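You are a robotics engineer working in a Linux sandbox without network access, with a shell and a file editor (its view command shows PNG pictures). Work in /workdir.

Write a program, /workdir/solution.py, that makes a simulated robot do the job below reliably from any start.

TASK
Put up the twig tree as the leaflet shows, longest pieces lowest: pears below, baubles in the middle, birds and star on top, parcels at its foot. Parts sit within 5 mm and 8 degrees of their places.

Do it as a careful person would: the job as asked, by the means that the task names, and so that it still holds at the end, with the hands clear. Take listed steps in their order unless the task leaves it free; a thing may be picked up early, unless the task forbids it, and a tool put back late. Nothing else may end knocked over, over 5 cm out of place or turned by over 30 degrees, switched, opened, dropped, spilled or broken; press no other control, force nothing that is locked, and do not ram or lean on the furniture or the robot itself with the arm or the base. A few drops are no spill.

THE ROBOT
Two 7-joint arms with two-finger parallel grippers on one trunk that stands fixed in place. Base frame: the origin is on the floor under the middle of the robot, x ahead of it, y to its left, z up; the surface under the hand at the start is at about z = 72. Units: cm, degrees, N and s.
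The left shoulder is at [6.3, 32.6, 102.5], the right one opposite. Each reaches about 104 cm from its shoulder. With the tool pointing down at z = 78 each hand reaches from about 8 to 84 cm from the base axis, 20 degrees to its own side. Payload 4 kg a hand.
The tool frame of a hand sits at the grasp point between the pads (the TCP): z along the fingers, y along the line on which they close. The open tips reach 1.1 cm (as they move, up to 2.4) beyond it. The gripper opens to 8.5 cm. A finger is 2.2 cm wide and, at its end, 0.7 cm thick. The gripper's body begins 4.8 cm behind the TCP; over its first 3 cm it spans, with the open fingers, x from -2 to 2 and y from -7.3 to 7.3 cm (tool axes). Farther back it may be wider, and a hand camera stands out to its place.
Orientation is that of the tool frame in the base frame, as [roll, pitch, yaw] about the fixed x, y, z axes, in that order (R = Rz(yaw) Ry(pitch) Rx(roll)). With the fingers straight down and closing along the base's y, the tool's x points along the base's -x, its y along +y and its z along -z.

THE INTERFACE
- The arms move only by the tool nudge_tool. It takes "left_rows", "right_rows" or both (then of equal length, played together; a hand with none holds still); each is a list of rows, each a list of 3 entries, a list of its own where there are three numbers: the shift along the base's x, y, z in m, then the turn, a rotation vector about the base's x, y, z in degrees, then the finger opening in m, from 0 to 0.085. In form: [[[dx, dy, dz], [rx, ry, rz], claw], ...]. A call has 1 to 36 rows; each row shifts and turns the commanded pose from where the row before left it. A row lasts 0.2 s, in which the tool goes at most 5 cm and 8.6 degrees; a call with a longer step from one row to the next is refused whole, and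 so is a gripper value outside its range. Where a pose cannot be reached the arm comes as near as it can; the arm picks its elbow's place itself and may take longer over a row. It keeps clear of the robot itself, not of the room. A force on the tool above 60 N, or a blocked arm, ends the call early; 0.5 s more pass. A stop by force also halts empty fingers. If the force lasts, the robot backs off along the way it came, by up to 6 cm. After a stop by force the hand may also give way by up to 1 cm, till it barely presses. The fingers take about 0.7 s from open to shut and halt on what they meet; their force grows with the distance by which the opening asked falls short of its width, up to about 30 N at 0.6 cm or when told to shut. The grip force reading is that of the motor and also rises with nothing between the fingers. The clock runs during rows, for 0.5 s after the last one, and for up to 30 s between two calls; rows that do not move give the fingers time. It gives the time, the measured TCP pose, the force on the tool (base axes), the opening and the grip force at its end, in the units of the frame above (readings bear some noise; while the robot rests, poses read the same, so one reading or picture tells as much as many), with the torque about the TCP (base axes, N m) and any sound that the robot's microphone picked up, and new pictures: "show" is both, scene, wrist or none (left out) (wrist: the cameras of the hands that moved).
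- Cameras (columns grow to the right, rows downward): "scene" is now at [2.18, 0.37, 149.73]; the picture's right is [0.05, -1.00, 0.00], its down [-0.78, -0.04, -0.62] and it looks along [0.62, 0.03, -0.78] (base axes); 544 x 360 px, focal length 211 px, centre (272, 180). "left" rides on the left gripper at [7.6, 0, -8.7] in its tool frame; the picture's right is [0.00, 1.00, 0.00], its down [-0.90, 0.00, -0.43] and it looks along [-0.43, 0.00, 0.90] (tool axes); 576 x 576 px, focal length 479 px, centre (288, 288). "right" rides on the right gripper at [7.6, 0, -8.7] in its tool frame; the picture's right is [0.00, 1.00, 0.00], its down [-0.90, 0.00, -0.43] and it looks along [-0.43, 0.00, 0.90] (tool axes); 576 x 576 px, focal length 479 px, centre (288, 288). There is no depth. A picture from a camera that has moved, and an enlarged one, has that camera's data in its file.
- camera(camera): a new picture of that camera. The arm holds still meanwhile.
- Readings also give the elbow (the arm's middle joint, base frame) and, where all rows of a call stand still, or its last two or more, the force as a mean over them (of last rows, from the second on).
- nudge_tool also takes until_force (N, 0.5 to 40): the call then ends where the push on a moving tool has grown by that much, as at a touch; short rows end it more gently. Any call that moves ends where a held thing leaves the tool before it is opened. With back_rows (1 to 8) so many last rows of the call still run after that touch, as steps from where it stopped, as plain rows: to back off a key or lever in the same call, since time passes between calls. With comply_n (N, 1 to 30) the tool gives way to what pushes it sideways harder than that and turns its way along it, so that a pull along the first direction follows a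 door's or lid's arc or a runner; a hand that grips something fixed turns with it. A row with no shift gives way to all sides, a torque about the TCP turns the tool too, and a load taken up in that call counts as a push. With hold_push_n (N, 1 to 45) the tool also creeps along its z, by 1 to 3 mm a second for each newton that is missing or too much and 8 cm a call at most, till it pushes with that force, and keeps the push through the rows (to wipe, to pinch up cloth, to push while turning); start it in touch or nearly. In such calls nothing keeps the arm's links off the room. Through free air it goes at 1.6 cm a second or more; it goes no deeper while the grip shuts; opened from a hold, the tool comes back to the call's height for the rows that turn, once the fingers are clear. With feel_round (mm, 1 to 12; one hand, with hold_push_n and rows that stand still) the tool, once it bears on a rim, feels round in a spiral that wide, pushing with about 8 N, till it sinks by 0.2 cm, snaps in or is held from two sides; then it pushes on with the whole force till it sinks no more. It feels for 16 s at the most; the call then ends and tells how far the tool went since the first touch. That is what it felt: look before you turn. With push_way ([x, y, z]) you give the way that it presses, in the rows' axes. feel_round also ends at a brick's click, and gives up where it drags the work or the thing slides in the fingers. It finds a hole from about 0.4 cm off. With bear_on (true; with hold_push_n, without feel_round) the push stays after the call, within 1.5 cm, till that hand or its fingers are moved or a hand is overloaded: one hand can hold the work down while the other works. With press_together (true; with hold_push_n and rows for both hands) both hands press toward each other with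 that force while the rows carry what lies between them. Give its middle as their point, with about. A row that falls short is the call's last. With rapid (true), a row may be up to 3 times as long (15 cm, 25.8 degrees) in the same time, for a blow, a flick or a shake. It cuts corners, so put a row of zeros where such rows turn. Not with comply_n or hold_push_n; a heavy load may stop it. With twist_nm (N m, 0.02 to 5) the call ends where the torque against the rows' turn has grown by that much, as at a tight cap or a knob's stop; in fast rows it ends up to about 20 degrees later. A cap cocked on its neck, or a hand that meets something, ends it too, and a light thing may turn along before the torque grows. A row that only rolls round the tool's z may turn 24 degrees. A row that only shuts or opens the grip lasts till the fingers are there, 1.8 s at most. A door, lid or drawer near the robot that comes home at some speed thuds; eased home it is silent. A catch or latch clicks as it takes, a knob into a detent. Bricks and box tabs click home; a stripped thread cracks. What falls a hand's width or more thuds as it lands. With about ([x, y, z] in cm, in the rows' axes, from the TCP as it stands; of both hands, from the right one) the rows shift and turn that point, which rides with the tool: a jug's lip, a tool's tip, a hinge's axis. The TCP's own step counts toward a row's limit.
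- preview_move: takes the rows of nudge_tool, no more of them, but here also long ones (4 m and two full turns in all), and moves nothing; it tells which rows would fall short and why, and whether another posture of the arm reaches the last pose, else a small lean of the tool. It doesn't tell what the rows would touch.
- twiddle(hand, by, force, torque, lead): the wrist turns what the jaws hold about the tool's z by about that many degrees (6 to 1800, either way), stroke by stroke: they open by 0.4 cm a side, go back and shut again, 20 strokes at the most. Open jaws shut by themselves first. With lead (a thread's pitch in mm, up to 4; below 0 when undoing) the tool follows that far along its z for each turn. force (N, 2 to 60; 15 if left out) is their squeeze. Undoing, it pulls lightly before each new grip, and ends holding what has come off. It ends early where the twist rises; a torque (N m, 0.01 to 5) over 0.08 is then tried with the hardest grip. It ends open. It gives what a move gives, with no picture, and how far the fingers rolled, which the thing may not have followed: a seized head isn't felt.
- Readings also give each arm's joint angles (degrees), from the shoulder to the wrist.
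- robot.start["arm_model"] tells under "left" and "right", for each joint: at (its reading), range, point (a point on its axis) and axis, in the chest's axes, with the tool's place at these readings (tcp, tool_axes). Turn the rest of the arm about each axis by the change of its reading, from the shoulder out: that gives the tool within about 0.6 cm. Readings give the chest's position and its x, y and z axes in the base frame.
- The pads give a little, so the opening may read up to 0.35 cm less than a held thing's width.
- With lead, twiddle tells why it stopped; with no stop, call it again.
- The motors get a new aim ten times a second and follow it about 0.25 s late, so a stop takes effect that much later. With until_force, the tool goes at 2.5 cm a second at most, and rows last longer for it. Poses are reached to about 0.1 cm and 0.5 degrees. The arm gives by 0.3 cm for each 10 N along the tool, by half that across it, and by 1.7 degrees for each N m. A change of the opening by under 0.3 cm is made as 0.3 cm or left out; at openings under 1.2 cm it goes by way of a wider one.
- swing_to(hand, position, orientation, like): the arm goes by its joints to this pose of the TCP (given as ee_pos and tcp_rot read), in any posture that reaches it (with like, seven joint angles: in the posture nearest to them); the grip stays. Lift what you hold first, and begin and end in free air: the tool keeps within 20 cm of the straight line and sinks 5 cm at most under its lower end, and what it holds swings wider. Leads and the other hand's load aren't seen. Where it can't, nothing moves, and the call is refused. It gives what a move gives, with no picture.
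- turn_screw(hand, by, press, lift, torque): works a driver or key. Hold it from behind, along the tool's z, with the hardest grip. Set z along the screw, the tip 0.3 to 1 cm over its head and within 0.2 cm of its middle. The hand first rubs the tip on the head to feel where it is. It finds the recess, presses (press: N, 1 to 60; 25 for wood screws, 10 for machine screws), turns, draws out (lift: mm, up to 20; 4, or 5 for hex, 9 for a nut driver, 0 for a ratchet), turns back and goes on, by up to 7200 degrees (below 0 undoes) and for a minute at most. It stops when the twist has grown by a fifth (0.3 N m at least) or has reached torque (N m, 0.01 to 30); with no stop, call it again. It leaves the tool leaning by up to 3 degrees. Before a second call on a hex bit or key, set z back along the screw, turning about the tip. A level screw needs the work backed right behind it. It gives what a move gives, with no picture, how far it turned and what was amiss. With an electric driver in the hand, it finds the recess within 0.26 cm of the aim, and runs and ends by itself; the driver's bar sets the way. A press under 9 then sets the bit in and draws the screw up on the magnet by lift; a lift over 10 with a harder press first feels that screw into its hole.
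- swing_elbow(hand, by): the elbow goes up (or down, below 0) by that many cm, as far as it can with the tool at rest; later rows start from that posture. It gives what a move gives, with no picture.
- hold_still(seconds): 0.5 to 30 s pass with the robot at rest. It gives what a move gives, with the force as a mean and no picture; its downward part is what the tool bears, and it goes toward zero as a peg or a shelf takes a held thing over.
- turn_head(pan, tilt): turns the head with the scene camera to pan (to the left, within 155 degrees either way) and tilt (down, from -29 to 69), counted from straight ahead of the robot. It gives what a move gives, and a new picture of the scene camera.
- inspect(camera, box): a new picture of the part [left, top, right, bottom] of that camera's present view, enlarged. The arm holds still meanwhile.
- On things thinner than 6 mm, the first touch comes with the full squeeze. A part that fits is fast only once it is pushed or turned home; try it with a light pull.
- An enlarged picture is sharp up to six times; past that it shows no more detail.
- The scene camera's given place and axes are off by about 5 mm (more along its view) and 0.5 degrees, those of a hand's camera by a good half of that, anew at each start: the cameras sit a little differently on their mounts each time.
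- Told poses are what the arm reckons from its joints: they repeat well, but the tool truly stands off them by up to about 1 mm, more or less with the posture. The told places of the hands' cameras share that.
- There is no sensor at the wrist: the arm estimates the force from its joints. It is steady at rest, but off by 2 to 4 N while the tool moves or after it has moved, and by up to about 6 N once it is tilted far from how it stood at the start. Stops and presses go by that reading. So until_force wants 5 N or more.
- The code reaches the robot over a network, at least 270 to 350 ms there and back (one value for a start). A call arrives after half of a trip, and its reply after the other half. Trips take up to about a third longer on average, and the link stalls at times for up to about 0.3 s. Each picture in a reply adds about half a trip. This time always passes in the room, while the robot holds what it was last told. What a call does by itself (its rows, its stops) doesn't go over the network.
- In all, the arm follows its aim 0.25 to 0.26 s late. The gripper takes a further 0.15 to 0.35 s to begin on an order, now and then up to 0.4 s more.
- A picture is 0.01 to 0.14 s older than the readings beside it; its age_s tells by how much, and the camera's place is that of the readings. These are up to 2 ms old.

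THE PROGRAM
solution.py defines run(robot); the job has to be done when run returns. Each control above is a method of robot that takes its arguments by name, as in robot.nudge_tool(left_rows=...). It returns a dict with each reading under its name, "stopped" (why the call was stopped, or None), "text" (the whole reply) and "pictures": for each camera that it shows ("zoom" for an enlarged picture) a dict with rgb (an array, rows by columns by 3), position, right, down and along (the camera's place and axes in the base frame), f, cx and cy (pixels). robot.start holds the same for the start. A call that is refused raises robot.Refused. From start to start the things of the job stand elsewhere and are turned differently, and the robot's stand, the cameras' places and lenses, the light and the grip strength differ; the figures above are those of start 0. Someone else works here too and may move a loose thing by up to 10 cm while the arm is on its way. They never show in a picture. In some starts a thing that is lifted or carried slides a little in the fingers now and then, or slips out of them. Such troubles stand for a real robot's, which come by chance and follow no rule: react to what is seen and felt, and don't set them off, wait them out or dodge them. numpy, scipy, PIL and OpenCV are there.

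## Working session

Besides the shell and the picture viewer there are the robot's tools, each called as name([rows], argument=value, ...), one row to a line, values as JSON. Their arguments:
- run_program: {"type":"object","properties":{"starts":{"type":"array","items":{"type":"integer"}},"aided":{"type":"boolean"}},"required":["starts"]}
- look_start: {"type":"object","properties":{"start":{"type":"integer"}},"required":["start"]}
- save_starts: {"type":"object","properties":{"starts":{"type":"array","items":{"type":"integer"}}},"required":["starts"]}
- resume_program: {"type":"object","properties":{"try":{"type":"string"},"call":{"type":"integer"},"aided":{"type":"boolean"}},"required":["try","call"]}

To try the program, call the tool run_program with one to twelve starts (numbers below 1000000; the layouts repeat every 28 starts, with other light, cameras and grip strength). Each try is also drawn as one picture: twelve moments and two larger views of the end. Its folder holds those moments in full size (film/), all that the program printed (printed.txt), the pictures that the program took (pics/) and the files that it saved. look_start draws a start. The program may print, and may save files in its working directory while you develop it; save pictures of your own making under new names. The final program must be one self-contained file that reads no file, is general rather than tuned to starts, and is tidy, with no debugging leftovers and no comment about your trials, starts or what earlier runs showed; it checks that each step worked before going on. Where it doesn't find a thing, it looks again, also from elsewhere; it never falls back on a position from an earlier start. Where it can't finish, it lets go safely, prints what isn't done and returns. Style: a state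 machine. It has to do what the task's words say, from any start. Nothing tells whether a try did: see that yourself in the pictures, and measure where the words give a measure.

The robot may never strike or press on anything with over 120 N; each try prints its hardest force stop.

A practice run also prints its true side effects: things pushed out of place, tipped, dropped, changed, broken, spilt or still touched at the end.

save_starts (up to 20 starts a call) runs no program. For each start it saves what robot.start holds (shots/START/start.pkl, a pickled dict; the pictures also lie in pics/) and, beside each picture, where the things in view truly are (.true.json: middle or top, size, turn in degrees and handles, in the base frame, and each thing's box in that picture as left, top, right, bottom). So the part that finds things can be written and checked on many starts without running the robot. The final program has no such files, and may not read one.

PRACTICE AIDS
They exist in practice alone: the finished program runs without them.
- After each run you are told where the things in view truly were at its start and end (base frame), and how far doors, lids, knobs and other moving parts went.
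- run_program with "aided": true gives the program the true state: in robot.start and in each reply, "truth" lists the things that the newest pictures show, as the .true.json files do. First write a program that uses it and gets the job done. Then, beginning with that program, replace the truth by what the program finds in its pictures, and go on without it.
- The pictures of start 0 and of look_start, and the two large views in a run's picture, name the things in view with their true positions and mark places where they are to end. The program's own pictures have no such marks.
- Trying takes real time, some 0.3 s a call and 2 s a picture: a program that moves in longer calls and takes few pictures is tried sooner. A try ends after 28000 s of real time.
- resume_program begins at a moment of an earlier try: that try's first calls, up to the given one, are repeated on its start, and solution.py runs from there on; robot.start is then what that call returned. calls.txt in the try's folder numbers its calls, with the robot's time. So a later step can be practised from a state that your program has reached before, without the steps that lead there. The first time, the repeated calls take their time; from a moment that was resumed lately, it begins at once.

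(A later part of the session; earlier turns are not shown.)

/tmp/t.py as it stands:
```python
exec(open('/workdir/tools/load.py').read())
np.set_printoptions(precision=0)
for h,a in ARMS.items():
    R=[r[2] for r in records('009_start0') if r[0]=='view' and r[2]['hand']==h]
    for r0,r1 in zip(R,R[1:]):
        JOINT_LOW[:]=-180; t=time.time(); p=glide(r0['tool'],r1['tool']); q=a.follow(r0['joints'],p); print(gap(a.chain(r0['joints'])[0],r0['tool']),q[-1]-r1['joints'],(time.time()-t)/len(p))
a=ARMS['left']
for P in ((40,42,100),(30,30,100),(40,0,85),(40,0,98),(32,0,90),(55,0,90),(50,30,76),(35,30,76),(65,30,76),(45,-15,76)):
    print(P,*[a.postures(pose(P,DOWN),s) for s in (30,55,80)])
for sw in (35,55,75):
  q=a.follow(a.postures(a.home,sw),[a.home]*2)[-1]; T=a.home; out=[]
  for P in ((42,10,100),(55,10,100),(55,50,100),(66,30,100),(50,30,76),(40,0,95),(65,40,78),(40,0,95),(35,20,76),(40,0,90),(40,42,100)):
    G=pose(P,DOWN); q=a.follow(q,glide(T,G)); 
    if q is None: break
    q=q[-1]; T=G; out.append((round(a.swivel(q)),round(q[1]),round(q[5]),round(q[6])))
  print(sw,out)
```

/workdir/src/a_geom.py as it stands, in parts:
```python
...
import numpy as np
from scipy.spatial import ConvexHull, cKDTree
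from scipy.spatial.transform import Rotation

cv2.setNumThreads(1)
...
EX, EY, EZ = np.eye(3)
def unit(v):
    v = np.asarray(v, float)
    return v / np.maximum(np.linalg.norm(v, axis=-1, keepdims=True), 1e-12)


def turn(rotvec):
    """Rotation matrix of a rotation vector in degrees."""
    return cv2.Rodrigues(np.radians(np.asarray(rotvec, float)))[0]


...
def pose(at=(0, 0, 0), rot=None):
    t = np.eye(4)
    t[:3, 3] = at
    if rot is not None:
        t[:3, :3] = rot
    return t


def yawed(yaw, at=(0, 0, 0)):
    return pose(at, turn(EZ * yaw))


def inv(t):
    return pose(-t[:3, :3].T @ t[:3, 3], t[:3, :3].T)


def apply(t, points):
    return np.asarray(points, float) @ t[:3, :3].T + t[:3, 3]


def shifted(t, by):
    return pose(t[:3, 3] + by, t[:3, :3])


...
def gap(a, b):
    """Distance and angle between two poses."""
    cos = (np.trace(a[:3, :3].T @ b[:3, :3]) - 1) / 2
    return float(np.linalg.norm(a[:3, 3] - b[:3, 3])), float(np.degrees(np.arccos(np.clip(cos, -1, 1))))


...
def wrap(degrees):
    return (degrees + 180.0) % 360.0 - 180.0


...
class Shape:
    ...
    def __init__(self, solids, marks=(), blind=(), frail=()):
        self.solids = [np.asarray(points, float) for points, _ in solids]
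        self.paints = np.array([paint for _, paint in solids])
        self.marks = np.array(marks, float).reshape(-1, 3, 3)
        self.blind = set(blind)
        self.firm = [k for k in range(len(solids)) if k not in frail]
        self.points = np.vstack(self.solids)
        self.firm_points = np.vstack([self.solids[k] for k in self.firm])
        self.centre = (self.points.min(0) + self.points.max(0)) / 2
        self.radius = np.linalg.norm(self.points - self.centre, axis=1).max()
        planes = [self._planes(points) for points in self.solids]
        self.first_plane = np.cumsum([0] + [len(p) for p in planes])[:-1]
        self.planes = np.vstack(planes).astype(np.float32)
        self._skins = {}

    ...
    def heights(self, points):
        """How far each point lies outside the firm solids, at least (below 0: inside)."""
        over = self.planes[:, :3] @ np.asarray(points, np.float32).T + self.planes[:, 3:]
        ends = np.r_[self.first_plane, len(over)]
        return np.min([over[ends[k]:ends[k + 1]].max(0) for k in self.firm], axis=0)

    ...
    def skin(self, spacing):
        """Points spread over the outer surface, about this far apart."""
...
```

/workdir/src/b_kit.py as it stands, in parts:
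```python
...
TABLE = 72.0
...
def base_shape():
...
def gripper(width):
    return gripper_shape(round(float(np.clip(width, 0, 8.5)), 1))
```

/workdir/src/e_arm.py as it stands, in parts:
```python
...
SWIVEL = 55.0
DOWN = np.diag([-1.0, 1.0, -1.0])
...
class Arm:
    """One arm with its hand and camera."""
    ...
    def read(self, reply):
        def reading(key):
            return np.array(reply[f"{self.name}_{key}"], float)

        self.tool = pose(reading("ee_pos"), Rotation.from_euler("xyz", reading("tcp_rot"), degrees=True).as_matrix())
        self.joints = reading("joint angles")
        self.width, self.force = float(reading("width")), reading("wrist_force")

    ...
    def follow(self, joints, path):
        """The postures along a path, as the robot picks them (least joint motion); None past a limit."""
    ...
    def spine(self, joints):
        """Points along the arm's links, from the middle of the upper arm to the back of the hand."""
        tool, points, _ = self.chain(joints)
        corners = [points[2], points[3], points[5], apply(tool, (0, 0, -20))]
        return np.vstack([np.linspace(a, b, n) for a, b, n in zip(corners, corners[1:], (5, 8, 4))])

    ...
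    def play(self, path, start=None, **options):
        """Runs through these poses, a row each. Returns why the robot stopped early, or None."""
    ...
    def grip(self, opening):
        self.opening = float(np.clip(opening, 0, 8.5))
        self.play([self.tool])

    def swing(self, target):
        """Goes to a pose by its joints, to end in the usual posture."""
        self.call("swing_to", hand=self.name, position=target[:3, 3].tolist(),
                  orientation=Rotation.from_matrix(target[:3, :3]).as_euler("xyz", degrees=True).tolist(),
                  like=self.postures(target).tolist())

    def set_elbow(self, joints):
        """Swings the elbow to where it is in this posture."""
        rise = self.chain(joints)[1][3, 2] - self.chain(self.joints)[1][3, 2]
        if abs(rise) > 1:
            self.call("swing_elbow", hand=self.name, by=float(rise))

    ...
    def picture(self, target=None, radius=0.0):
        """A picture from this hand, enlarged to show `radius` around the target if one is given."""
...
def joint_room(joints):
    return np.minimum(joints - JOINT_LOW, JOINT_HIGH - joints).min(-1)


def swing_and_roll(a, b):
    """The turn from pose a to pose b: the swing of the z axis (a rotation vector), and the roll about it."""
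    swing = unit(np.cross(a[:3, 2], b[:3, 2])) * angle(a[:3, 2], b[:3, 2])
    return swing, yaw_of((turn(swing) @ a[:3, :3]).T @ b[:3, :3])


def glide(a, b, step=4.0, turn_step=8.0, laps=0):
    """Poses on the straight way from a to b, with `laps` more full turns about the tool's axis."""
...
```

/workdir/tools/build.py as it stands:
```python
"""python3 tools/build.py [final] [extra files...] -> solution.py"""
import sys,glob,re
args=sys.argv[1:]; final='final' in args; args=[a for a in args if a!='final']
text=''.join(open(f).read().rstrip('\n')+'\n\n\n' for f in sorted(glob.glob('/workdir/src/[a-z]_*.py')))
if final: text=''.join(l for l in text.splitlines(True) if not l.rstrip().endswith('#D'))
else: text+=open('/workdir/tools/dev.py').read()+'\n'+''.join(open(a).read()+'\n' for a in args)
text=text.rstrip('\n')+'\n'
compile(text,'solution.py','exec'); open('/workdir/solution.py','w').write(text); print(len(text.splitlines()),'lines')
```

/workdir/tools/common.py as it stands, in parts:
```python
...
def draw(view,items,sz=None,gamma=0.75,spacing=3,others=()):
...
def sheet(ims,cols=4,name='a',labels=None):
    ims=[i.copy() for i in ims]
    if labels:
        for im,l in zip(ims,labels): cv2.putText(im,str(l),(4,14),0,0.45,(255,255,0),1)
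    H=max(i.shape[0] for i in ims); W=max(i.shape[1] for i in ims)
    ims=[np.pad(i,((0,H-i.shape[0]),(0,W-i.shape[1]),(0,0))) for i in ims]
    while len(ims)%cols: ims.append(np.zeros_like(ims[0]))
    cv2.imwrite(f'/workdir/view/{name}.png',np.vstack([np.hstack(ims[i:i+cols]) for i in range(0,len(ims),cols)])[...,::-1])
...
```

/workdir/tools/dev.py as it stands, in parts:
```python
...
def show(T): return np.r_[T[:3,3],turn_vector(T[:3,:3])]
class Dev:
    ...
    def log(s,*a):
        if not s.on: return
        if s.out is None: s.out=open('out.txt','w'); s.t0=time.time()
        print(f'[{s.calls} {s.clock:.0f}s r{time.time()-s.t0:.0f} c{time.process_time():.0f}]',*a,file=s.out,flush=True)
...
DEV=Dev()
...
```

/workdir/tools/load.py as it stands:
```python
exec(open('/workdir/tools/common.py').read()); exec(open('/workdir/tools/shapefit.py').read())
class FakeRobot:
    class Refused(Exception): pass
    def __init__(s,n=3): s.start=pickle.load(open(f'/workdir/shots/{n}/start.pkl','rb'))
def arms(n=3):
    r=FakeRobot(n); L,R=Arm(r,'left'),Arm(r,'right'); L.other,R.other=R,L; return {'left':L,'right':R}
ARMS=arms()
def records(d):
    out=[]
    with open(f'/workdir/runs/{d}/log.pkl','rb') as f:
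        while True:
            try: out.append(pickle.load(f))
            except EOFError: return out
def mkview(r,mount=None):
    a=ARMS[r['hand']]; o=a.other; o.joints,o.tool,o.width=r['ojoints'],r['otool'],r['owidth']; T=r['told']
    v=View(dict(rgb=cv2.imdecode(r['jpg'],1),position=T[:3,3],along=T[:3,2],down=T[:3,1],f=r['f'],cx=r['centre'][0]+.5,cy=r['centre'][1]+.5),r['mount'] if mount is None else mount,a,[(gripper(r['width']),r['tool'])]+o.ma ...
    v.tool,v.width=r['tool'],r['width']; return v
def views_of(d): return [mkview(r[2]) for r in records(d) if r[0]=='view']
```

```bash
cd /workdir; sed -i "s/    for r0,r1 in zip(R,R\[1:\]):/    for r in R: r['joints']=r['joints']*[-a.side,1,a.side,1,a.side,1,a.side]\n    for r0,r1 in zip(R,R[1:]):/" /tmp/t.py; python3 /tmp/t.py
```

```text
(0.03038141136472714, 0.06596750995047156) [-2. -3.  2.  0. -2. -3.  3.] 0.0006882349650065104
(0.05726443735746471, 0.07894983779371596) [-0. -0. -0.  0. -0. -0. -0.] 0.00030217170715332033
(0.015977533813602875, 0.12575603010351868) [ 3. -2.  5.  0. -2.  1.  3.] 0.0002926190694173177
(0.016376861691740012, 0.049007358809783824) [-2. -2.  1.  0. -1. -2.  3.] 0.0004829565684000651
(0.023876243758617747, 0.1202446820847582) [-0. -0. -0.  0. -0. -0.  0.] 0.00042049090067545575
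(0.03806233914947716, 0.03957639299863457) [ 3. -2.  5.  0. -2.  1.  3.] 0.0004256248474121094
(40, 42, 100) [-72.  23. -79. 106.  24.  71. 166.] [-73.  40. -99. 106.  40.  83. 146.] [ -67.   56. -113.  106.   51.   99.  130.]
(30, 30, 100) [ -86.   21. -117.  121.   20.   70.  141.] [ -69.   37. -119.  121.   32.   81.  118.] [ -55.   52. -127.  121.   40.   95.   99.]
(40, 0, 85) [ 17.  43. -45.  97.  35.  56. 105.] [  6.  56. -72.  97.  56.  71.  88.] [  4.  72. -93.  97.  71.  90.  79.]
(40, 0, 98) [ 13.  34. -52.  85.  27.  74. 112.] [  4.  47. -80.  85.  46.  86.  96.] [   4.   61. -100.   85.   61.  101.   85.]
(32, 0, 90) [ 17.  34. -54. 104.  32.  59.  96.] [  7.  50. -80. 104.  51.  74.  79.] [  7.  66. -99. 104.  65.  93.  67.]
(55, 0, 90) [ 17.  50. -39.  66.  30.  74. 127.] [  8.  59. -66.  66.  52.  84. 115.] [  6.  70. -89.  66.  72.  98. 108.]
(50, 30, 76) [-22.  49. -41. 108.  48.  42. 133.] [-34.  63. -67. 108.  68.  62. 118.] [-38.  79. -87. 108.  80.  83. 111.]
(35, 30, 76) [-27.  42. -47. 136.  69.  32. 102.] [-39.  58. -72. 136.  78.  56.  92.] [-42.  77. -90. 136.  81.  81.  87.]
(65, 30, 76) [-14.  60. -35.  74.  36.  58. 153.] [-23.  69. -61.  74.  60.  70. 140.] [-27.  81. -84.  74.  80.  86. 134.]
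(45, -15, 76) [ 36.  63. -34.  65.  34.  62. 108.] [ 28.  71. -60.  65.  59.  73.  97.] [ 24.  82. -83.  65.  80.  87.  92.]
35 [(35, 32, 76, 119), (43, 45, 86, 130), (45, 44, 86, 171), (48, 52, 94, 156), (39, 54, 48, 128), (38, 40, 73, 105), (47, 65, 67, 156), (38, 40, 73, 105), (29, 43, 32, 94), (38, 43, 66, 103), (39, 31, 75, 159)]
55 [(44, 38, 80, 113), (51, 49, 90, 125), (56, 50, 91, 165), (57, 56, 97, 153), (50, 60, 56, 122), (48, 45, 77, 99), (57, 69, 73, 151), (48, 46, 77, 99), (41, 50, 43, 86), (48, 49, 71, 96), (59, 44, 85, 145)]
75 [(57, 46, 87, 104), (63, 54, 95, 120), (71, 57, 98, 159), (70, 60, 102, 149), (65, 70, 69, 116), (61, 53, 85, 92), (70, 76, 81, 147), (61, 53, 85, 92), (59, 62, 59, 79), (61, 57, 79, 89), (79, 57, 98, 132)]
```

```bash
cd /workdir; cat > src/f_route.py <<'E'
# ---------------------------------------------------------------------------
# Keeping clear of things, and finding ways through the air.
# ---------------------------------------------------------------------------

AMPLE = 3.0
ROBOT_FRONT = 17.0


class Clutter:
    """What stands around, as clouds of (points, pad): each point keeps things off by its pad."""

    def __init__(self, clouds):
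        clouds = list(clouds) + [(np.zeros((1, 3)), 0.0)]
        self.points = np.vstack([points for points, _ in clouds]).astype(np.float32)
        self.pads = np.concatenate([np.full(len(points), pad, np.float32) for points, pad in clouds])
        self.squares = (self.points ** 2).sum(1)

    def room(self, shape, place, table=True):
        """How far a shape at this pose stays from everything, up to AMPLE."""
        centre = apply(place, shape.centre).astype(np.float32)
        near = self.squares - 2 * self.points @ centre + centre @ centre < (shape.radius + AMPLE + self.pads) ** 2
        local, pads = apply(inv(place), self.points[near]), self.pads[near]
        near = (np.abs(local - shape.centre) - shape.half).max(1, initial=0) < AMPLE + pads
        room = (shape.heights(local[near]) - pads[near]).min(initial=AMPLE)
        low = apply(place, shape.firm_points).min(0)
        return float(min(room, low[0] - ROBOT_FRONT, low[2] - TABLE if table else AMPLE))

    def arm_room(self, spine):
        high = self.points[:, 2] + self.pads > spine[:, 2].min() - 6 - AMPLE
        spans = cdist(spine, self.points[high]) - self.pads[high]
        return float(min(spans.min(initial=99), spine[:, 2].min() - TABLE) - 6)

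    def hand_room(self, arm, tool):
        """The room around a hand at this pose, with what it carries."""
        room = self.room(gripper(arm.width), tool)
        return min(room, self.room(arm.load.kind.shape, tool @ arm.load.in_hand)) if arm.load else room


def detours(start, goal, home):
    """Lists of poses to pass through on the way to the goal, the plain ones first."""
    def raised(end, z, back):
        inward = unit((home[:3, 3] - end[:3, 3]) * [1, 1, 0])
        return shifted(end, back * inward + max(z - end[2, 3], 0) * EZ)

    yield []
    top = max(start[2, 3], goal[2, 3])
    for z, back in ((top, 0), (top + 5, 0), (top + 10, 0), (top + 5, 10), (top + 16, 5), (top + 10, 20), (106, 12)):
        first, last = raised(start, z, back), raised(goal, z, back)
        yield from ([first], [last], [first, last])
    out, into = shifted(start, -8 * start[:3, 2]), shifted(goal, -8 * goal[:3, 2])
    yield [out, into]
    rng = np.random.default_rng(0)
    for k in range(24):
        middle = home[:3, 3] + (rng.uniform(-1, 1, 3) * [12, 22, 10] if k else 0)
        first, last = (out, into) if k % 2 else (raised(start, top + 6, 4), raised(goal, top + 6, 4))
        yield [first, pose(middle, start[:3, :3]), pose(middle, goal[:3, :3]), last]
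        yield [first, pose(middle, DOWN @ turn(EZ * rng.uniform(-180, 180))), last]


def lay_path(arm, corners, swivel, step):
    """Poses through the corners, rolling the way that keeps the last joint off its stop, with a rest at each."""
    path, roll_joint = [], arm.joints[6]
    for a, b in zip(corners, corners[1:]):
        wanted = arm.postures(b, swivel)[6]
        laps = round((roll_joint - wanted - swing_and_roll(a, b)[1]) / 360)
        if gap(a, b) > (0.01, 0.01) or laps:
            path += path[-1:] + glide(a, b, step, laps=laps)
        roll_joint = wanted
    return path or corners[-1:]


def find_route(arm, goal, clutter, then=(), step=4.0, tries=None):
    """A posture to set out from and a path to the goal, from which the arm can go on through `then`; or None."""
    def clear(path):
        for a, b in zip([arm.tool] + path, path):
            for tool in glide(a, b, 2.2, 6):
                need = min([1.5] + [0.8 * room for end, room in ends if gap(tool, end)[0] < 6])
                if clutter.hand_room(arm, tool) < need - 0.02:
                    return False
        return True

    ends = [(end, clutter.hand_room(arm, end)) for end in (arm.tool, goal)]
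    swivel = arm.swivel(arm.joints)
    starts = [arm.joints] if 30 < swivel < 85 else []
    for wanted in (SWIVEL, 80, 35):
        if abs(wanted - swivel) > 12 and swivel > 0:
            guess = arm.joints + wrap(arm.postures(arm.tool, wanted) - arm.postures(arm.tool, swivel))
            starts += (arm.follow(guess, [arm.tool] * 2) or [])[1:]
    arm_need = min(1.0, clutter.arm_room(arm.spine(arm.joints)) - 0.3)
    for corners in itertools.islice(detours(arm.tool, goal, arm.home), tries):
        path = lay_path(arm, [arm.tool] + corners + [goal], np.clip(swivel, 40, 70), step)
        if joint_room(arm.postures(path) * [1, 1, 1, 1, 1, 1, 0]).min() < -12 or not clear(path):
            continue
        for start in starts or [arm.joints]:
            postures = arm.follow(start, path + list(then))
            if postures and all(clutter.arm_room(arm.spine(q)) > arm_need and arm.swivel(q) > min(12, swivel - 1)
                                for q in postures[::-2]):
                return start, path
    return None


E
python3 - <<'E'
p='/workdir/src/a_geom.py'; s=open(p).read()
s=s.replace("from scipy.spatial import ConvexHull, cKDTree\n","from scipy.spatial import ConvexHull\nfrom scipy.spatial.distance import cdist\n")
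s=s.replace('''        self.radius = np''','''        self.half = np.ptp(self.points, axis=0) / 2
        self.radius = np''')
open(p,'w').write(s)
E
cat > /tmp/t.py <<'E'
exec(open('/workdir/tools/load.py').read())
np.set_printoptions(precision=0)
for h,a in ARMS.items():
    a.tool=a.home; a.joints=a.follow(a.postures(a.home),[a.home]*2)[-1]
    C=Clutter([(apply(yawed(0,(50,0,72)),base_shape().skin(.5)),0)])
    print(a.postures(a.home)[6],a.postures(a.home@yawed(10))[6])
    for P,yaw in (((36,10,100),0),((60,10,90),90),((60,40,80),180),((45,0,80),-90),((45,30,80),-90),((45,30,80),30),((45,30,80),60),((45,30,80),-30),((45,30,80),-60)):
        G=pose(np.multiply(P,[1,a.side,1]),turn(EZ*yaw*a.side)@DOWN); t=time.time(); r=find_route(a,G,C); 
        if r is None: print(P,yaw,None,a.postures(G),time.time()-t); continue
        q=a.follow(r[0],r[1])[-1]; print(P,yaw,len(r[1]),round(a.swivel(r[0])),round(a.swivel(q)),q,round(time.time()-t,2)); a.joints=q; a.tool=G
E
python3 /tmp/t.py
```

```text
146.23236841475395 156.23236841475398
(36, 10, 100) 0 9 55 38 [-13.  31. -77. 100.  32.  75. 109.] 0.03
(60, 10, 90) 90 12 38 32 [  5.  50. -40.  66.  31.  73.  47.] 0.03
(60, 40, 80) 180 12 32 14 [-17.  48. -17.  84.  16.  51.  -5.] 0.03
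(45, 0, 80) -90 24 55 29 [  18.   50.  -37.   91.   36.   52. -159.] 2.03
(45, 30, 80) -90 8 29 25 [ -23.   40.  -40.  115.   40.   39. -133.] 0.02
(45, 30, 80) 30 None [-39.  57. -73. 116.  65.  62.  84.] 2.567399024963379
(45, 30, 80) 60 None [-39.  57. -73. 116.  65.  62.  54.] 2.5379114151000977
(45, 30, 80) -30 None [-39.  57. -73. 116.  65.  62. 144.] 4.23972225189209
(45, 30, 80) -60 None [-39.  57. -73. 116.  65.  62. 174.] 2.589172124862671
146.25126584467486 136.2512658446749
(36, 10, 100) 0 9 55 38 [-13.  31. -77. 100.  32.  75. 109.] 0.03
(60, 10, 90) 90 12 38 32 [  5.  50. -40.  66.  31.  73.  47.] 0.03
(60, 40, 80) 180 12 32 14 [-17.  48. -17.  84.  16.  51.  -5.] 0.03
(45, 0, 80) -90 12 55 33 [  16.   52.  -42.   91.   41.   54. -162.] 0.03
(45, 30, 80) -90 8 33 30 [ -26.   42.  -45.  115.   45.   42. -137.] 0.02
(45, 30, 80) 30 31 55 89 [-40.  82. -96. 114.  80.  92.  75.] 0.07
(45, 30, 80) 60 1 55 49 [-36.  54. -66. 114.  62.  57.  58.] 0.01
(45, 30, 80) -30 1 49 67 [-40.  66. -81. 114.  72.  72. 141.] 0.01
(45, 30, 80) -60 1 67 72 [-40.  69. -84. 114.  73.  76. 169.] 0.01
```

```bash
cd /workdir; python3 - <<'E'
p='/workdir/src/f_route.py'; s=open(p).read()
s=s.replace("round((roll_joint - wanted - swing_and_roll(a, b)[1]) / 360)","round((arm.side * (wanted - roll_joint) - swing_and_roll(a, b)[1]) / 360)")
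s=s.replace("if gap(a, b) > (0.01, 0.01) or laps:","if max(gap(a, b)) > 0.01 or laps:")
a=s.index("        for start in starts or [arm.joints]:")
s=s[:a]+'''        ways = []
        for start in starts or [arm.joints]:
            postures = arm.follow(start, path + list(then))
            if postures and all(clutter.arm_room(arm.spine(q)) > arm_need for q in postures[::-2]):
                ways.append((max(abs(arm.swivel(q) - SWIVEL) for q in postures[::-3]), start))
                if ways[-1][0] < 32:
                    break
        stray, start = min(ways, key=lambda way: way[0], default=(np.inf, None))
        if stray < max(48, abs(swivel - SWIVEL) + 3):
            return start, path
    return None


'''
open(p,'w').write(s)
E
python3 /tmp/t.py
cat > exp/e5.py <<'E'
def run(robot):
    L,R=Arm(robot,'left'),Arm(robot,'right'); L.other,R.other=R,L
    for a in (L,R): a.swing(a.home)
    def go(a,T):
        r=find_route(a,T,Clutter([(a.other.spine(a.other.joints),8)]))
        if r is None: DEV.log('no path',show(T)); return False
        if r[0] is not a.joints: T0=a.tool; s0=a.swivel(a.joints); a.set_elbow(r[0]); DEV.log('elbow',s0,a.swivel(r[0]),a.swivel(a.joints),gap(T0,a.tool))
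        q=a.follow(a.joints,r[1]); a.play(r[1]); DEV.log(T[:3,3],a.joints,a.joints-q[-1] if q else None,round(a.swivel(a.joints)),a.tool[:3,3]-T[:3,3]); return True
    for a in (L,R):
        a.grip(3.0); a.picture(); a.grip(8.5)
        for k,x in enumerate((36,48,60,70)):
            for y in ((46,28,10) if k%2==0 else (10,28,46)):
                if go(a,pose((x,y*a.side,100),turn(EY*-(15 if x>65 else 0))@DOWN)): a.picture()
        go(a,a.home)
E
python3 tools/build.py exp/e5.py
```

```text
146.23236841475395 156.23236841475398
(36, 10, 100) 0 9 55 38 [-13.  31. -77. 100.  32.  75. 109.] 0.03
(60, 10, 90) 90 12 38 32 [  5.  50. -40.  66.  31.  73.  47.] 0.03
(60, 40, 80) 180 12 55 38 [-31.  56. -46.  83.  44.  60. -24.] 0.04
(45, 0, 80) -90 12 55 33 [  16.   52.  -43.   91.   41.   54. -162.] 0.04
(45, 30, 80) -90 8 33 30 [ -26.   42.  -45.  115.   45.   42. -137.] 0.02
(45, 30, 80) 30 31 55 89 [-40.  82. -96. 114.  80.  92.  75.] 0.08
(45, 30, 80) 60 4 55 49 [-36.  54. -66. 114.  62.  57.  58.] 0.02
(45, 30, 80) -30 12 49 66 [-40.  65. -79. 114.  71.  71. 141.] 0.03
(45, 30, 80) -60 4 66 71 [-40.  69. -83. 114.  73.  75. 169.] 0.02
146.25126584467486 136.2512658446749
(36, 10, 100) 0 9 55 38 [-13.  31. -77. 100.  32.  75. 109.] 0.03
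(60, 10, 90) 90 12 38 32 [  5.  50. -40.  66.  31.  73.  47.] 0.02
(60, 40, 80) 180 12 55 38 [-31.  56. -46.  83.  44.  60. -24.] 0.04
(45, 0, 80) -90 12 55 33 [  16.   52.  -43.   91.   41.   54. -162.] 0.04
(45, 30, 80) -90 8 33 30 [ -26.   42.  -45.  115.   45.   42. -137.] 0.02
(45, 30, 80) 30 31 55 89 [-40.  82. -96. 114.  80.  92.  75.] 0.07
(45, 30, 80) 60 4 55 49 [-36.  54. -66. 114.  62.  57.  58.] 0.02
(45, 30, 80) -30 12 49 66 [-40.  65. -79. 114.  71.  71. 141.] 0.03
(45, 30, 80) -60 4 66 71 [-40.  69. -83. 114.  73.  75. 169.] 0.02
891 lines
```

run_program(starts=[0,1,2,3,4,5,6,7,8,9])

```text
start 0: the program ran to its end; ended at 86 s after 58 calls; force stops 0; side effects: none; picture: runs/010_start0/film.png
truly, at the start (base frame, cm): tree base middle [64.8, 12.7, 74.6], turned -92.0 degrees; tiny parcel middle [53.6, -21.6, 73.2], turned 170.0 degrees; tiny parcel middle [48.6, -27.9, 73.2], turned -141.0 degrees; tiny parcel middle [48.5, -0.5, 73.2], turned -41.0 degrees; long trunk piece middle [72.3, 2.7, 73.0], turned 25.0 degrees; long branch middle [57.8, 28.0, 73.1], turned -173.0 degrees; tree pear middle [68.6, -17.8, 73.9], turned 125.0 degrees; long branch middle [70.7, 53.4, 73.1], turned 63.0 degrees; tree pear middle [69.5, -23.4, 73.9], turned -37.0 degrees; medium trunk piece middle [58.8, -5.7, 75.9], turned -86.0 degrees; medium branch middle [46.1, 14.8, 72.9], turned -110.0 degrees; tree bauble middle [85.5, -16.5, 73.2], turned -118.0 degrees; medium branch middle [83.6, 37.6, 73.3], turned -156.0 degrees; tree bauble middle [74.8, -17.3, 73.2], turned 82.0 degrees; short trunk piece middle [66.1, -5.1, 75.2], turned -86.0 degrees; short branch middle [67.4, 27.8, 73.1], turned -58.0 degrees
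truly, at the end (base frame, cm): tree base middle [64.8, 12.7, 74.6], turned -92.0 degrees; tiny parcel middle [53.6, -21.6, 73.2], turned 170.0 degrees; tiny parcel middle [48.6, -27.9, 73.2], turned -141.0 degrees; tiny parcel middle [48.5, -0.5, 73.2], turned -41.0 degrees; long trunk piece middle [72.3, 2.7, 73.0], turned 25.0 degrees; long branch middle [57.8, 28.0, 73.1], turned -173.0 degrees; long branch middle [70.7, 53.4, 73.1], turned 63.0 degrees; tree pear middle [69.5, -23.4, 73.9], turned -37.0 degrees; medium trunk piece middle [58.8, -5.7, 75.9], turned -86.0 degrees; medium branch middle [46.1, 14.8, 72.9], turned -110.0 degrees; tree bauble middle [85.5, -16.5, 73.2], turned -118.0 degrees; medium branch middle [83.6, 37.6, 73.3], turned -156.0 degrees; short trunk piece middle [66.1, -5.1, 75.2], turned -86.0 degrees; short branch middle [67.4, 27.8, 73.1], turned -58.0 degrees; tree bird middle [60.5, -17.3, 73.4], turned 26.0 degrees; tree bird middle [66.1, -29.0, 73.4], turned -8.0 degrees

start 1: the program ran to its end; ended at 84 s after 58 calls; force stops 0; side effects: none; picture: runs/010_start1/film.png
truly, at the start (base frame, cm): tree base middle [43.1, 7.2, 74.6], turned 158.0 degrees; tiny parcel middle [52.2, -31.7, 73.2], turned -6.0 degrees; tiny parcel middle [48.1, -41.6, 73.2], turned -179.0 degrees; tiny parcel middle [53.3, -23.0, 73.2], turned -100.0 degrees; long trunk piece middle [65.6, -15.6, 76.0], turned 177.0 degrees; long branch middle [36.1, 32.7, 73.1], turned -69.0 degrees; tree pear middle [61.4, -22.8, 73.9], turned -84.0 degrees; long branch middle [40.8, 23.6, 73.1], turned 167.0 degrees; tree pear middle [65.4, -30.8, 73.9], turned -170.0 degrees; medium trunk piece middle [42.4, -10.4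, 75.3], turned 51.0 degrees; medium branch middle [71.2, 23.9, 75.7], turned -90.0 degrees; tree bauble middle [67.3, -24.4, 73.2], turned -73.0 degrees; medium branch middle [73.0, -1.2, 72.9], turned -134.0 degrees; tree bauble middle [73.1, -16.5, 73.2], turned -90.0 degrees; short trunk piece middle [60.1, -10.2, 75.2], turned -89.0 degrees; short branch middle [62.5, 21.8, 73.1], turned 68.0 degrees
truly, at the end (base frame, cm): tree base middle [43.1, 7.2, 74.6], turned 158.0 degrees; tiny parcel middle [52.2, -31.7, 73.2], turned -6.0 degrees; tiny parcel middle [48.1, -41.6, 73.2], turned -179.0 degrees; tiny parcel middle [53.3, -23.0, 73.2], turned -100.0 degrees; long trunk piece middle [65.6, -15.6, 76.0], turned 177.0 degrees; long branch middle [36.1, 32.7, 73.1], turned -69.0 degrees; tree pear middle [61.4, -22.8, 73.9], turned -84.0 degrees; long branch middle [40.8, 23.6, 73.1], turned 167.0 degrees; tree pear middle [65.4, -30.8, 73.9], turned -170.0 degrees; medium trunk piece middle [42.4, -10.4, 75.3], turned 51.0 degrees; medium branch middle [71.2, 23.9, 75.7], turned -90.0 degrees; tree bauble middle [67.3, -24.4, 73.2], turned -73.0 degrees; medium branch middle [73.0, -1.2, 72.9], turned -134.0 degrees; short trunk piece middle [60.1, -10.2, 75.2], turned -89.0 degrees; short branch middle [62.5, 21.8, 73.1], turned 68.0 degrees; tree bird middle [46.6, -19.1, 73.4], turned -129.0 degrees

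start 2: the program ran to its end; ended at 80 s after 58 calls; force stops 0; side effects: none; picture: runs/010_start2/film.png
truly, at the start (base frame, cm): tree base middle [58.3, -1.0, 74.6], turned -85.0 degrees; tiny parcel middle [48.6, -28.5, 73.2], turned -73.0 degrees; tiny parcel middle [37.8, -27.8, 73.2], turned 55.0 degrees; tiny parcel middle [54.2, -24.2, 73.2], turned -94.0 degrees; long trunk piece middle [66.7, -16.0, 76.6], turned -92.0 degrees; long branch middle [66.7, 15.0, 73.1], turned -74.0 degrees; tree pear middle [66.3, -22.8, 73.9], turned -27.0 degrees; long branch middle [42.4, 5.7, 73.1], turned 130.0 degrees; tree pear middle [63.6, -29.2, 73.9], turned 44.0 degrees; medium trunk piece middle [52.0, -15.5, 75.9], turned -92.0 degrees; medium branch middle [81.2, 33.2, 72.9], turned 9.0 degrees; tree bauble middle [71.4, -26.3, 73.2], turned -82.0 degrees; medium branch middle [58.5, 41.7, 73.3], turned 13.0 degrees; tree bauble middle [84.9, -29.5, 73.2], turned -51.0 degrees; short trunk piece middle [59.3, -15.7, 75.2], turned -92.0 degrees; short branch middle [43.0, -11.7, 73.1], turned 159.0 degrees
truly, at the end (base frame, cm): tree base middle [58.3, -1.0, 74.6], turned -85.0 degrees; tiny parcel middle [48.6, -28.5, 73.2], turned -73.0 degrees; tiny parcel middle [37.8, -27.8, 73.2], turned 55.0 degrees; tiny parcel middle [54.2, -24.2, 73.2], turned -94.0 degrees; long trunk piece middle [66.7, -16.0, 76.6], turned -92.0 degrees; long branch middle [66.7, 15.0, 73.1], turned -74.0 degrees; tree pear middle [66.3, -22.8, 73.9], turned -27.0 degrees; long branch middle [42.4, 5.7, 73.1], turned 130.0 degrees; tree pear middle [63.6, -29.2, 73.9], turned 44.0 degrees; medium trunk piece middle [52.0, -15.5, 75.9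], turned -92.0 degrees; medium branch middle [81.2, 33.2, 72.9], turned 9.0 degrees; tree bauble middle [71.4, -26.3, 73.2], turned -82.0 degrees; medium branch middle [58.5, 41.7, 73.3], turned 13.0 degrees; tree bauble middle [84.9, -29.5, 73.2], turned -51.0 degrees; short trunk piece middle [59.3, -15.7, 75.2], turned -92.0 degrees; short branch middle [43.0, -11.7, 73.1], turned 159.0 degrees

start 3: the program ran to its end; ended at 92 s after 58 calls; force stops 0; side effects: none; picture: runs/010_start3/film.png
truly, at the start (base frame, cm): tree base middle [47.3, -8.0, 74.6], turned -3.0 degrees; tiny parcel middle [43.7, -24.0, 73.2], turned 122.0 degrees; tiny parcel middle [68.4, -53.2, 73.2], turned -160.0 degrees; tiny parcel middle [54.7, -34.9, 73.2], turned 168.0 degrees; long trunk piece middle [71.9, -25.5, 76.6], turned -90.0 degrees; long branch middle [54.6, 5.3, 73.1], turned -15.0 degrees; tree pear middle [69.3, -36.5, 73.9], turned -101.0 degrees; long branch middle [55.6, 26.3, 73.1], turned 94.0 degrees; tree pear middle [70.3, -45.0, 73.9], turned 135.0 degrees; medium trunk piece middle [51.2, -26.7, 75.3], turned -91.0 degrees; medium branch middle [77.1, 5.1, 72.9], turned 57.0 degrees; medium branch middle [57.5, -14.4, 73.3], turned 83.0 degrees; tree bauble middle [85.8, -40.8, 73.2], turned -58.0 degrees; short trunk piece middle [72.8, -15.1, 74.6], turned -20.0 degrees; short branch middle [43.6, 2.6, 73.1], turned -70.0 degrees; tree bird middle [73.9, -38.0, 73.4], turned -74.0 degrees
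truly, at the end (base frame, cm): tree base middle [47.3, -8.0, 74.6], turned -3.0 degrees; tiny parcel middle [43.7, -24.0, 73.2], turned 122.0 degrees; tiny parcel middle [68.4, -53.2, 73.2], turned -160.0 degrees; tiny parcel middle [54.7, -34.9, 73.2], turned 168.0 degrees; long trunk piece middle [71.9, -25.5, 76.6], turned -90.0 degrees; long branch middle [54.6, 5.3, 73.1], turned -15.0 degrees; tree pear middle [69.3, -36.5, 73.9], turned -101.0 degrees; long branch middle [55.6, 26.3, 73.1], turned 94.0 degrees; tree pear middle [70.3, -45.0, 73.9], turned 135.0 degrees; medium trunk piece middle [51.2, -26.7, 75.3], turned -91.0 degrees; medium branch middle [77.1, 5.1, 72.9], turned 57.0 degrees; tree bauble middle [80.0, -31.5, 73.2], turned -86.0 degrees; medium branch middle [57.5, -14.4, 73.3], turned 83.0 degrees; tree bauble middle [85.8, -40.8, 73.2], turned -58.0 degrees; short trunk piece middle [72.8, -15.1, 74.6], turned -20.0 degrees; short branch middle [43.6, 2.6, 73.1], turned -70.0 degrees

start 4: the program ran to its end; ended at 77 s after 58 calls; force stops 0; side effects: none; picture: runs/010_start4/film.png
truly, at the start (base frame, cm): tree base middle [67.4, 5.3, 74.6], turned -87.0 degrees; tiny parcel middle [68.1, -25.0, 73.2], turned 162.0 degrees; tiny parcel middle [44.2, -32.0, 73.2], turned -169.0 degrees; tiny parcel middle [56.9, -26.1, 73.2], turned -117.0 degrees; long trunk piece middle [59.6, -10.8, 76.6], turned -88.0 degrees; long branch middle [70.4, 36.8, 73.1], turned -119.0 degrees; tree pear middle [77.4, -17.5, 73.9], turned 120.0 degrees; long branch middle [46.6, 2.9, 73.1], turned -180.0 degrees; tree pear middle [55.4, -37.3, 73.9], turned 68.0 degrees; medium trunk piece middle [41.0, -14.3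, 75.3], turned 24.0 degrees; medium branch middle [49.5, 14.8, 73.3], turned 16.0 degrees; tree bauble middle [69.6, -19.5, 73.2], turned -71.0 degrees; medium branch middle [79.4, -4.6, 72.9], turned 51.0 degrees; tree bauble middle [71.2, -30.8, 73.2], turned -58.0 degrees; short trunk piece middle [52.2, -11.1, 75.2], turned -88.0 degrees; short branch middle [47.6, 26.4, 73.1], turned -128.0 degrees
truly, at the end (base frame, cm): tree base middle [67.4, 5.3, 74.6], turned -87.0 degrees; tiny parcel middle [68.1, -25.0, 73.2], turned 162.0 degrees; tiny parcel middle [44.2, -32.0, 73.2], turned -169.0 degrees; tiny parcel middle [56.9, -26.1, 73.2], turned -117.0 degrees; long trunk piece middle [59.6, -10.8, 76.6], turned -88.0 degrees; long branch middle [70.4, 36.8, 73.1], turned -119.0 degrees; tree pear middle [77.4, -17.5, 73.9], turned 120.0 degrees; long branch middle [46.6, 2.9, 73.1], turned -180.0 degrees; tree pear middle [55.4, -37.3, 73.9], turned 68.0 degrees; medium trunk piece middle [41.0, -14.3, 75.3], turned 24.0 degrees; medium branch middle [49.5, 14.8, 73.3], turned 16.0 degrees; tree bauble middle [69.6, -19.5, 73.2], turned -71.0 degrees; medium branch middle [79.4, -4.6, 72.9], turned 51.0 degrees; tree bauble middle [71.2, -30.8, 73.2], turned -58.0 degrees; short trunk piece middle [52.2, -11.1, 75.2], turned -88.0 degrees; short branch middle [47.6, 26.4, 73.1], turned -128.0 degrees

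start 5: the program ran to its end; ended at 80 s after 58 calls; force stops 0; side effects: none; picture: runs/010_start5/film.png
truly, at the start (base frame, cm): tree base middle [67.9, 3.3, 74.6], turned 34.0 degrees; tiny parcel middle [39.2, -24.2, 73.2], turned -77.0 degrees; tiny parcel middle [48.4, -30.0, 73.2], turned -100.0 degrees; tiny parcel middle [52.7, -24.1, 73.2], turned -179.0 degrees; long trunk piece middle [72.3, -16.1, 76.6], turned -91.0 degrees; long branch middle [71.7, 34.4, 73.1], turned 78.0 degrees; tree pear middle [70.9, -26.6, 73.9], turned -154.0 degrees; long branch middle [65.3, 37.5, 73.1], turned -100.0 degrees; tree pear middle [74.9, -40.4, 73.9], turned -24.0 degrees; medium trunk piece middle [43.7, -10.4, 75.3], turned 62.0 degrees; medium branch middle [53.4, 2.5, 72.9], turned -98.0 degrees; tree bauble middle [76.3, -27.5, 73.2], turned -95.0 degrees; medium branch middle [79.7, 18.9, 73.0], turned -6.0 degrees; tree bauble middle [77.5, -34.5, 73.2], turned -71.0 degrees; short trunk piece middle [52.0, -9.2, 74.6], turned -179.0 degrees; short branch middle [82.8, 24.8, 73.3], turned -117.0 degrees
truly, at the end (base frame, cm): tree base middle [67.9, 3.3, 74.6], turned 34.0 degrees; tiny parcel middle [39.2, -24.2, 73.2], turned -77.0 degrees; tiny parcel middle [48.4, -30.0, 73.2], turned -100.0 degrees; tiny parcel middle [52.7, -24.1, 73.2], turned -179.0 degrees; long trunk piece middle [72.3, -16.1, 76.6], turned -91.0 degrees; long branch middle [71.7, 34.4, 73.1], turned 78.0 degrees; tree pear middle [70.9, -26.6, 73.9], turned -154.0 degrees; long branch middle [65.3, 37.5, 73.1], turned -100.0 degrees; tree pear middle [74.9, -40.4, 73.9], turned -24.0 degrees; medium trunk piece middle [43.7, -10.4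, 75.3], turned 62.0 degrees; medium branch middle [53.4, 2.5, 72.9], turned -98.0 degrees; tree bauble middle [76.3, -27.5, 73.2], turned -95.0 degrees; medium branch middle [79.7, 18.9, 73.0], turned -6.0 degrees; tree bauble middle [77.5, -34.5, 73.2], turned -71.0 degrees; short trunk piece middle [52.0, -9.2, 74.6], turned -179.0 degrees; short branch middle [82.8, 24.8, 73.3], turned -117.0 degrees

start 6: the program ran to its end; ended at 83 s after 58 calls; force stops 0; side effects: none; picture: runs/010_start6/film.png
truly, at the start (base frame, cm): tree base middle [64.6, 3.4, 74.6], turned 114.0 degrees; tiny parcel middle [48.4, -31.4, 73.2], turned -121.0 degrees; tiny parcel middle [41.5, -33.8, 73.2], turned -24.0 degrees; tiny parcel middle [42.0, -14.5, 73.2], turned -57.0 degrees; long trunk piece middle [68.3, -15.3, 76.6], turned -98.0 degrees; long branch middle [45.2, -6.0, 73.1], turned -77.0 degrees; tree pear middle [62.1, -26.7, 73.9], turned -77.0 degrees; long branch middle [83.8, 36.3, 73.1], turned 11.0 degrees; tree pear middle [65.6, -33.2, 73.9], turned -92.0 degrees; medium trunk piece middle [53.7, -13.4, 75.9], turned -98.0 degrees; medium branch middle [70.6, 34.8, 73.3], turned -171.0 degrees; tree bauble middle [73.7, -25.0, 73.2], turned -117.0 degrees; medium branch middle [59.9, 18.4, 72.9], turned -19.0 degrees; tree bauble middle [85.6, -33.7, 73.2], turned -105.0 degrees; short trunk piece middle [61.0, -14.4, 75.2], turned -98.0 degrees; short branch middle [82.3, 24.1, 73.1], turned -25.0 degrees
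truly, at the end (base frame, cm): tree base middle [64.6, 3.4, 74.6], turned 114.0 degrees; tiny parcel middle [48.4, -31.4, 73.2], turned -121.0 degrees; tiny parcel middle [41.5, -33.8, 73.2], turned -24.0 degrees; tiny parcel middle [42.0, -14.5, 73.2], turned -57.0 degrees; long trunk piece middle [68.3, -15.3, 76.6], turned -98.0 degrees; long branch middle [45.2, -6.0, 73.1], turned -77.0 degrees; tree pear middle [62.1, -26.7, 73.9], turned -77.0 degrees; long branch middle [83.8, 36.3, 73.1], turned 11.0 degrees; tree pear middle [65.6, -33.2, 73.9], turned -92.0 degrees; medium trunk piece middle [53.7, -13.4, 75.9], turned -98.0 degrees; medium branch middle [70.6, 34.8, 73.3], turned -171.0 degrees; tree bauble middle [73.7, -25.0, 73.2], turned -117.0 degrees; medium branch middle [59.9, 18.4, 72.9], turned -19.0 degrees; tree bauble middle [85.6, -33.7, 73.2], turned -105.0 degrees; short trunk piece middle [61.0, -14.4, 75.2], turned -98.0 degrees; short branch middle [82.3, 24.1, 73.1], turned -25.0 degrees

start 7: the program ran to its end; ended at 77 s after 58 calls; force stops 0; side effects: none; picture: runs/010_start7/film.png
truly, at the start (base frame, cm): tree base middle [70.9, -6.0, 74.6], turned -87.0 degrees; tiny parcel middle [62.6, -32.7, 73.2], turned -58.0 degrees; tiny parcel middle [51.9, -39.8, 73.2], turned -80.0 degrees; tiny parcel middle [50.8, -27.9, 73.2], turned 16.0 degrees; long trunk piece middle [76.9, -20.5, 76.6], turned -90.0 degrees; long branch middle [49.9, 10.1, 73.1], turned -48.0 degrees; tree pear middle [77.6, -29.4, 73.9], turned 8.0 degrees; long branch middle [53.3, -4.2, 73.1], turned 171.0 degrees; tree pear middle [76.2, -34.5, 73.9], turned 26.0 degrees; medium trunk piece middle [51.4, -12.2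, 75.3], turned -96.0 degrees; medium branch middle [100.5, 24.7, 73.3], turned -74.0 degrees; tree bauble middle [87.8, -29.6, 73.2], turned 4.0 degrees; medium branch middle [71.7, 30.6, 72.9], turned -8.0 degrees; tree bauble middle [90.9, -40.5, 73.2], turned 162.0 degrees; short trunk piece middle [69.5, -20.5, 75.2], turned -90.0 degrees; short branch middle [69.6, 5.9, 73.1], turned -11.0 degrees
truly, at the end (base frame, cm): tree base middle [70.9, -6.0, 74.6], turned -87.0 degrees; tiny parcel middle [62.6, -32.7, 73.2], turned -58.0 degrees; tiny parcel middle [51.9, -39.8, 73.2], turned -80.0 degrees; tiny parcel middle [50.8, -27.9, 73.2], turned 16.0 degrees; long trunk piece middle [76.9, -20.5, 76.6], turned -90.0 degrees; long branch middle [49.9, 10.1, 73.1], turned -48.0 degrees; tree pear middle [77.6, -29.4, 73.9], turned 8.0 degrees; long branch middle [53.3, -4.2, 73.1], turned 171.0 degrees; tree pear middle [76.2, -34.5, 73.9], turned 26.0 degrees; medium trunk piece middle [51.4, -12.2, 75.3], turned -96.0 degrees; medium branch middle [100.5, 24.7, 73.3], turned -74.0 degrees; medium branch middle [71.7, 30.6, 72.9], turned -8.0 degrees; short trunk piece middle [69.5, -20.5, 75.2], turned -90.0 degrees; short branch middle [69.6, 5.9, 73.1], turned -11.0 degrees; tree bird middle [71.6, -29.5, 73.4], turned -163.0 degrees; short branch middle [75.0, 9.0, 73.2], turned -162.0 degrees

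start 8: the program ran to its end; ended at 79 s after 58 calls; force stops 0; side effects: none; picture: runs/010_start8/film.png
truly, at the start (base frame, cm): tree base middle [60.6, -0.6, 74.6], turned -80.0 degrees; tiny parcel middle [43.4, -36.1, 73.2], turned -49.0 degrees; tiny parcel middle [38.5, -42.9, 73.2], turned -140.0 degrees; tiny parcel middle [49.9, -29.8, 73.2], turned 68.0 degrees; long trunk piece middle [66.0, -18.0, 76.6], turned -89.0 degrees; long branch middle [36.3, -1.0, 73.1], turned 90.0 degrees; tree pear middle [63.0, -27.2, 73.9], turned -8.0 degrees; long branch middle [32.6, 13.9, 73.1], turned 152.0 degrees; tree pear middle [65.2, -40.1, 73.9], turned 173.0 degrees; medium trunk piece middle [43.8, -17.3, 75.3], turned 56.0 degrees; medium branch middle [55.2, 25.7, 74.7], turned -29.0 degrees; tree bauble middle [73.4, -29.2, 73.2], turned -94.0 degrees; medium branch middle [73.1, 9.2, 72.9], turned 80.0 degrees; tree bauble middle [67.8, -29.8, 73.2], turned -77.0 degrees; short trunk piece middle [58.6, -18.1, 75.2], turned -89.0 degrees; short branch middle [47.2, -7.0, 73.1], turned -13.0 degrees
truly, at the end (base frame, cm): tree base middle [60.6, -0.6, 74.6], turned -80.0 degrees; tiny parcel middle [43.4, -36.1, 73.2], turned -49.0 degrees; tiny parcel middle [38.5, -42.9, 73.2], turned -140.0 degrees; tiny parcel middle [49.9, -29.8, 73.2], turned 68.0 degrees; long trunk piece middle [66.0, -18.0, 76.6], turned -89.0 degrees; long branch middle [36.3, -1.0, 73.1], turned 90.0 degrees; tree pear middle [63.0, -27.2, 73.9], turned -8.0 degrees; long branch middle [32.6, 13.9, 73.1], turned 152.0 degrees; tree pear middle [65.2, -40.1, 73.9], turned 173.0 degrees; medium trunk piece middle [43.8, -17.3, 75.3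], turned 56.0 degrees; medium branch middle [55.2, 25.7, 74.7], turned -29.0 degrees; tree bauble middle [73.4, -29.2, 73.2], turned -94.0 degrees; medium branch middle [73.1, 9.2, 72.9], turned 80.0 degrees; tree bauble middle [67.8, -29.8, 73.2], turned -77.0 degrees; short trunk piece middle [58.6, -18.1, 75.2], turned -89.0 degrees; short branch middle [47.2, -7.0, 73.1], turned -13.0 degrees

start 9: the program ran to its end; ended at 79 s after 58 calls; force stops 0; side effects: none; picture: runs/010_start9/film.png
truly, at the start (base frame, cm): tree base middle [60.4, 1.9, 74.6], turned -98.0 degrees; tiny parcel middle [41.0, -17.7, 73.2], turned -60.0 degrees; tiny parcel middle [42.5, -31.9, 73.2], turned -57.0 degrees; tiny parcel middle [42.1, -22.6, 73.2], turned 90.0 degrees; long trunk piece middle [67.3, -13.4, 76.6], turned -89.0 degrees; long branch middle [53.6, 16.3, 73.1], turned 6.0 degrees; tree pear middle [53.3, -28.5, 73.9], turned -149.0 degrees; long branch middle [42.9, 7.6, 73.1], turned -162.0 degrees; tree pear middle [65.2, -30.2, 73.9], turned -45.0 degrees; medium trunk piece middle [40.8, -2.2, 75.3], turned -88.0 degrees; medium branch middle [37.1, 16.1, 72.9], turned -134.0 degrees; tree bauble middle [73.5, -23.2, 73.2], turned -67.0 degrees; medium branch middle [68.2, 26.4, 75.0], turned -79.0 degrees; tree bauble middle [84.7, -33.6, 73.2], turned 139.0 degrees; short trunk piece middle [59.9, -13.5, 75.2], turned -89.0 degrees; short branch middle [75.7, 0.3, 73.1], turned -19.0 degrees
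truly, at the end (base frame, cm): tree base middle [60.4, 1.9, 74.6], turned -98.0 degrees; tiny parcel middle [41.0, -17.7, 73.2], turned -60.0 degrees; tiny parcel middle [42.5, -31.9, 73.2], turned -57.0 degrees; tiny parcel middle [42.1, -22.6, 73.2], turned 90.0 degrees; long trunk piece middle [67.3, -13.4, 76.6], turned -89.0 degrees; long branch middle [53.6, 16.3, 73.1], turned 6.0 degrees; tree pear middle [53.3, -28.5, 73.9], turned -149.0 degrees; long branch middle [42.9, 7.6, 73.1], turned -162.0 degrees; tree pear middle [65.2, -30.2, 73.9], turned -45.0 degrees; medium trunk piece middle [40.8, -2.2, 75.3], turned -88.0 degrees; medium branch middle [37.1, 16.1, 72.9], turned -134.0 degrees; tree bauble middle [73.5, -23.2, 73.2], turned -67.0 degrees; medium branch middle [68.2, 26.4, 75.0], turned -79.0 degrees; tree bauble middle [84.7, -33.6, 73.2], turned 139.0 degrees; short trunk piece middle [59.9, -13.5, 75.2], turned -89.0 degrees; short branch middle [75.7, 0.3, 73.1], turned -19.0 degrees
```

```bash
cd /workdir; grep -h "elbow\|no path" runs/010_start*/out.txt | cut -c1-150 | head -5; tail -qn1 runs/010_start*/out.txt | cut -c1-30; cat > /tmp/t.py <<'E'
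exec(open('/workdir/tools/load.py').read())
V=views_of('010_start7'); sheet([draw(v,[],310,gamma=1) for v in V[1:13]+V[14:]],6)
E
python3 /tmp/t.py
```

```text
[58 86s r64 c2] [ 40. -42. 100
[58 84s r70 c2] [ 40. -42. 100
[58 80s r59 c2] [ 40. -42. 100
[58 92s r59 c2] [ 40. -42. 100
[58 77s r64 c2] [ 40. -42. 100
[58 80s r66 c2] [ 40. -42. 100
[58 83s r67 c2] [ 40. -42. 100
[58 77s r56 c2] [ 40. -42. 100
[58 79s r60 c3] [ 40. -42. 100
[58 78s r56 c2] [ 40. -42. 100
```

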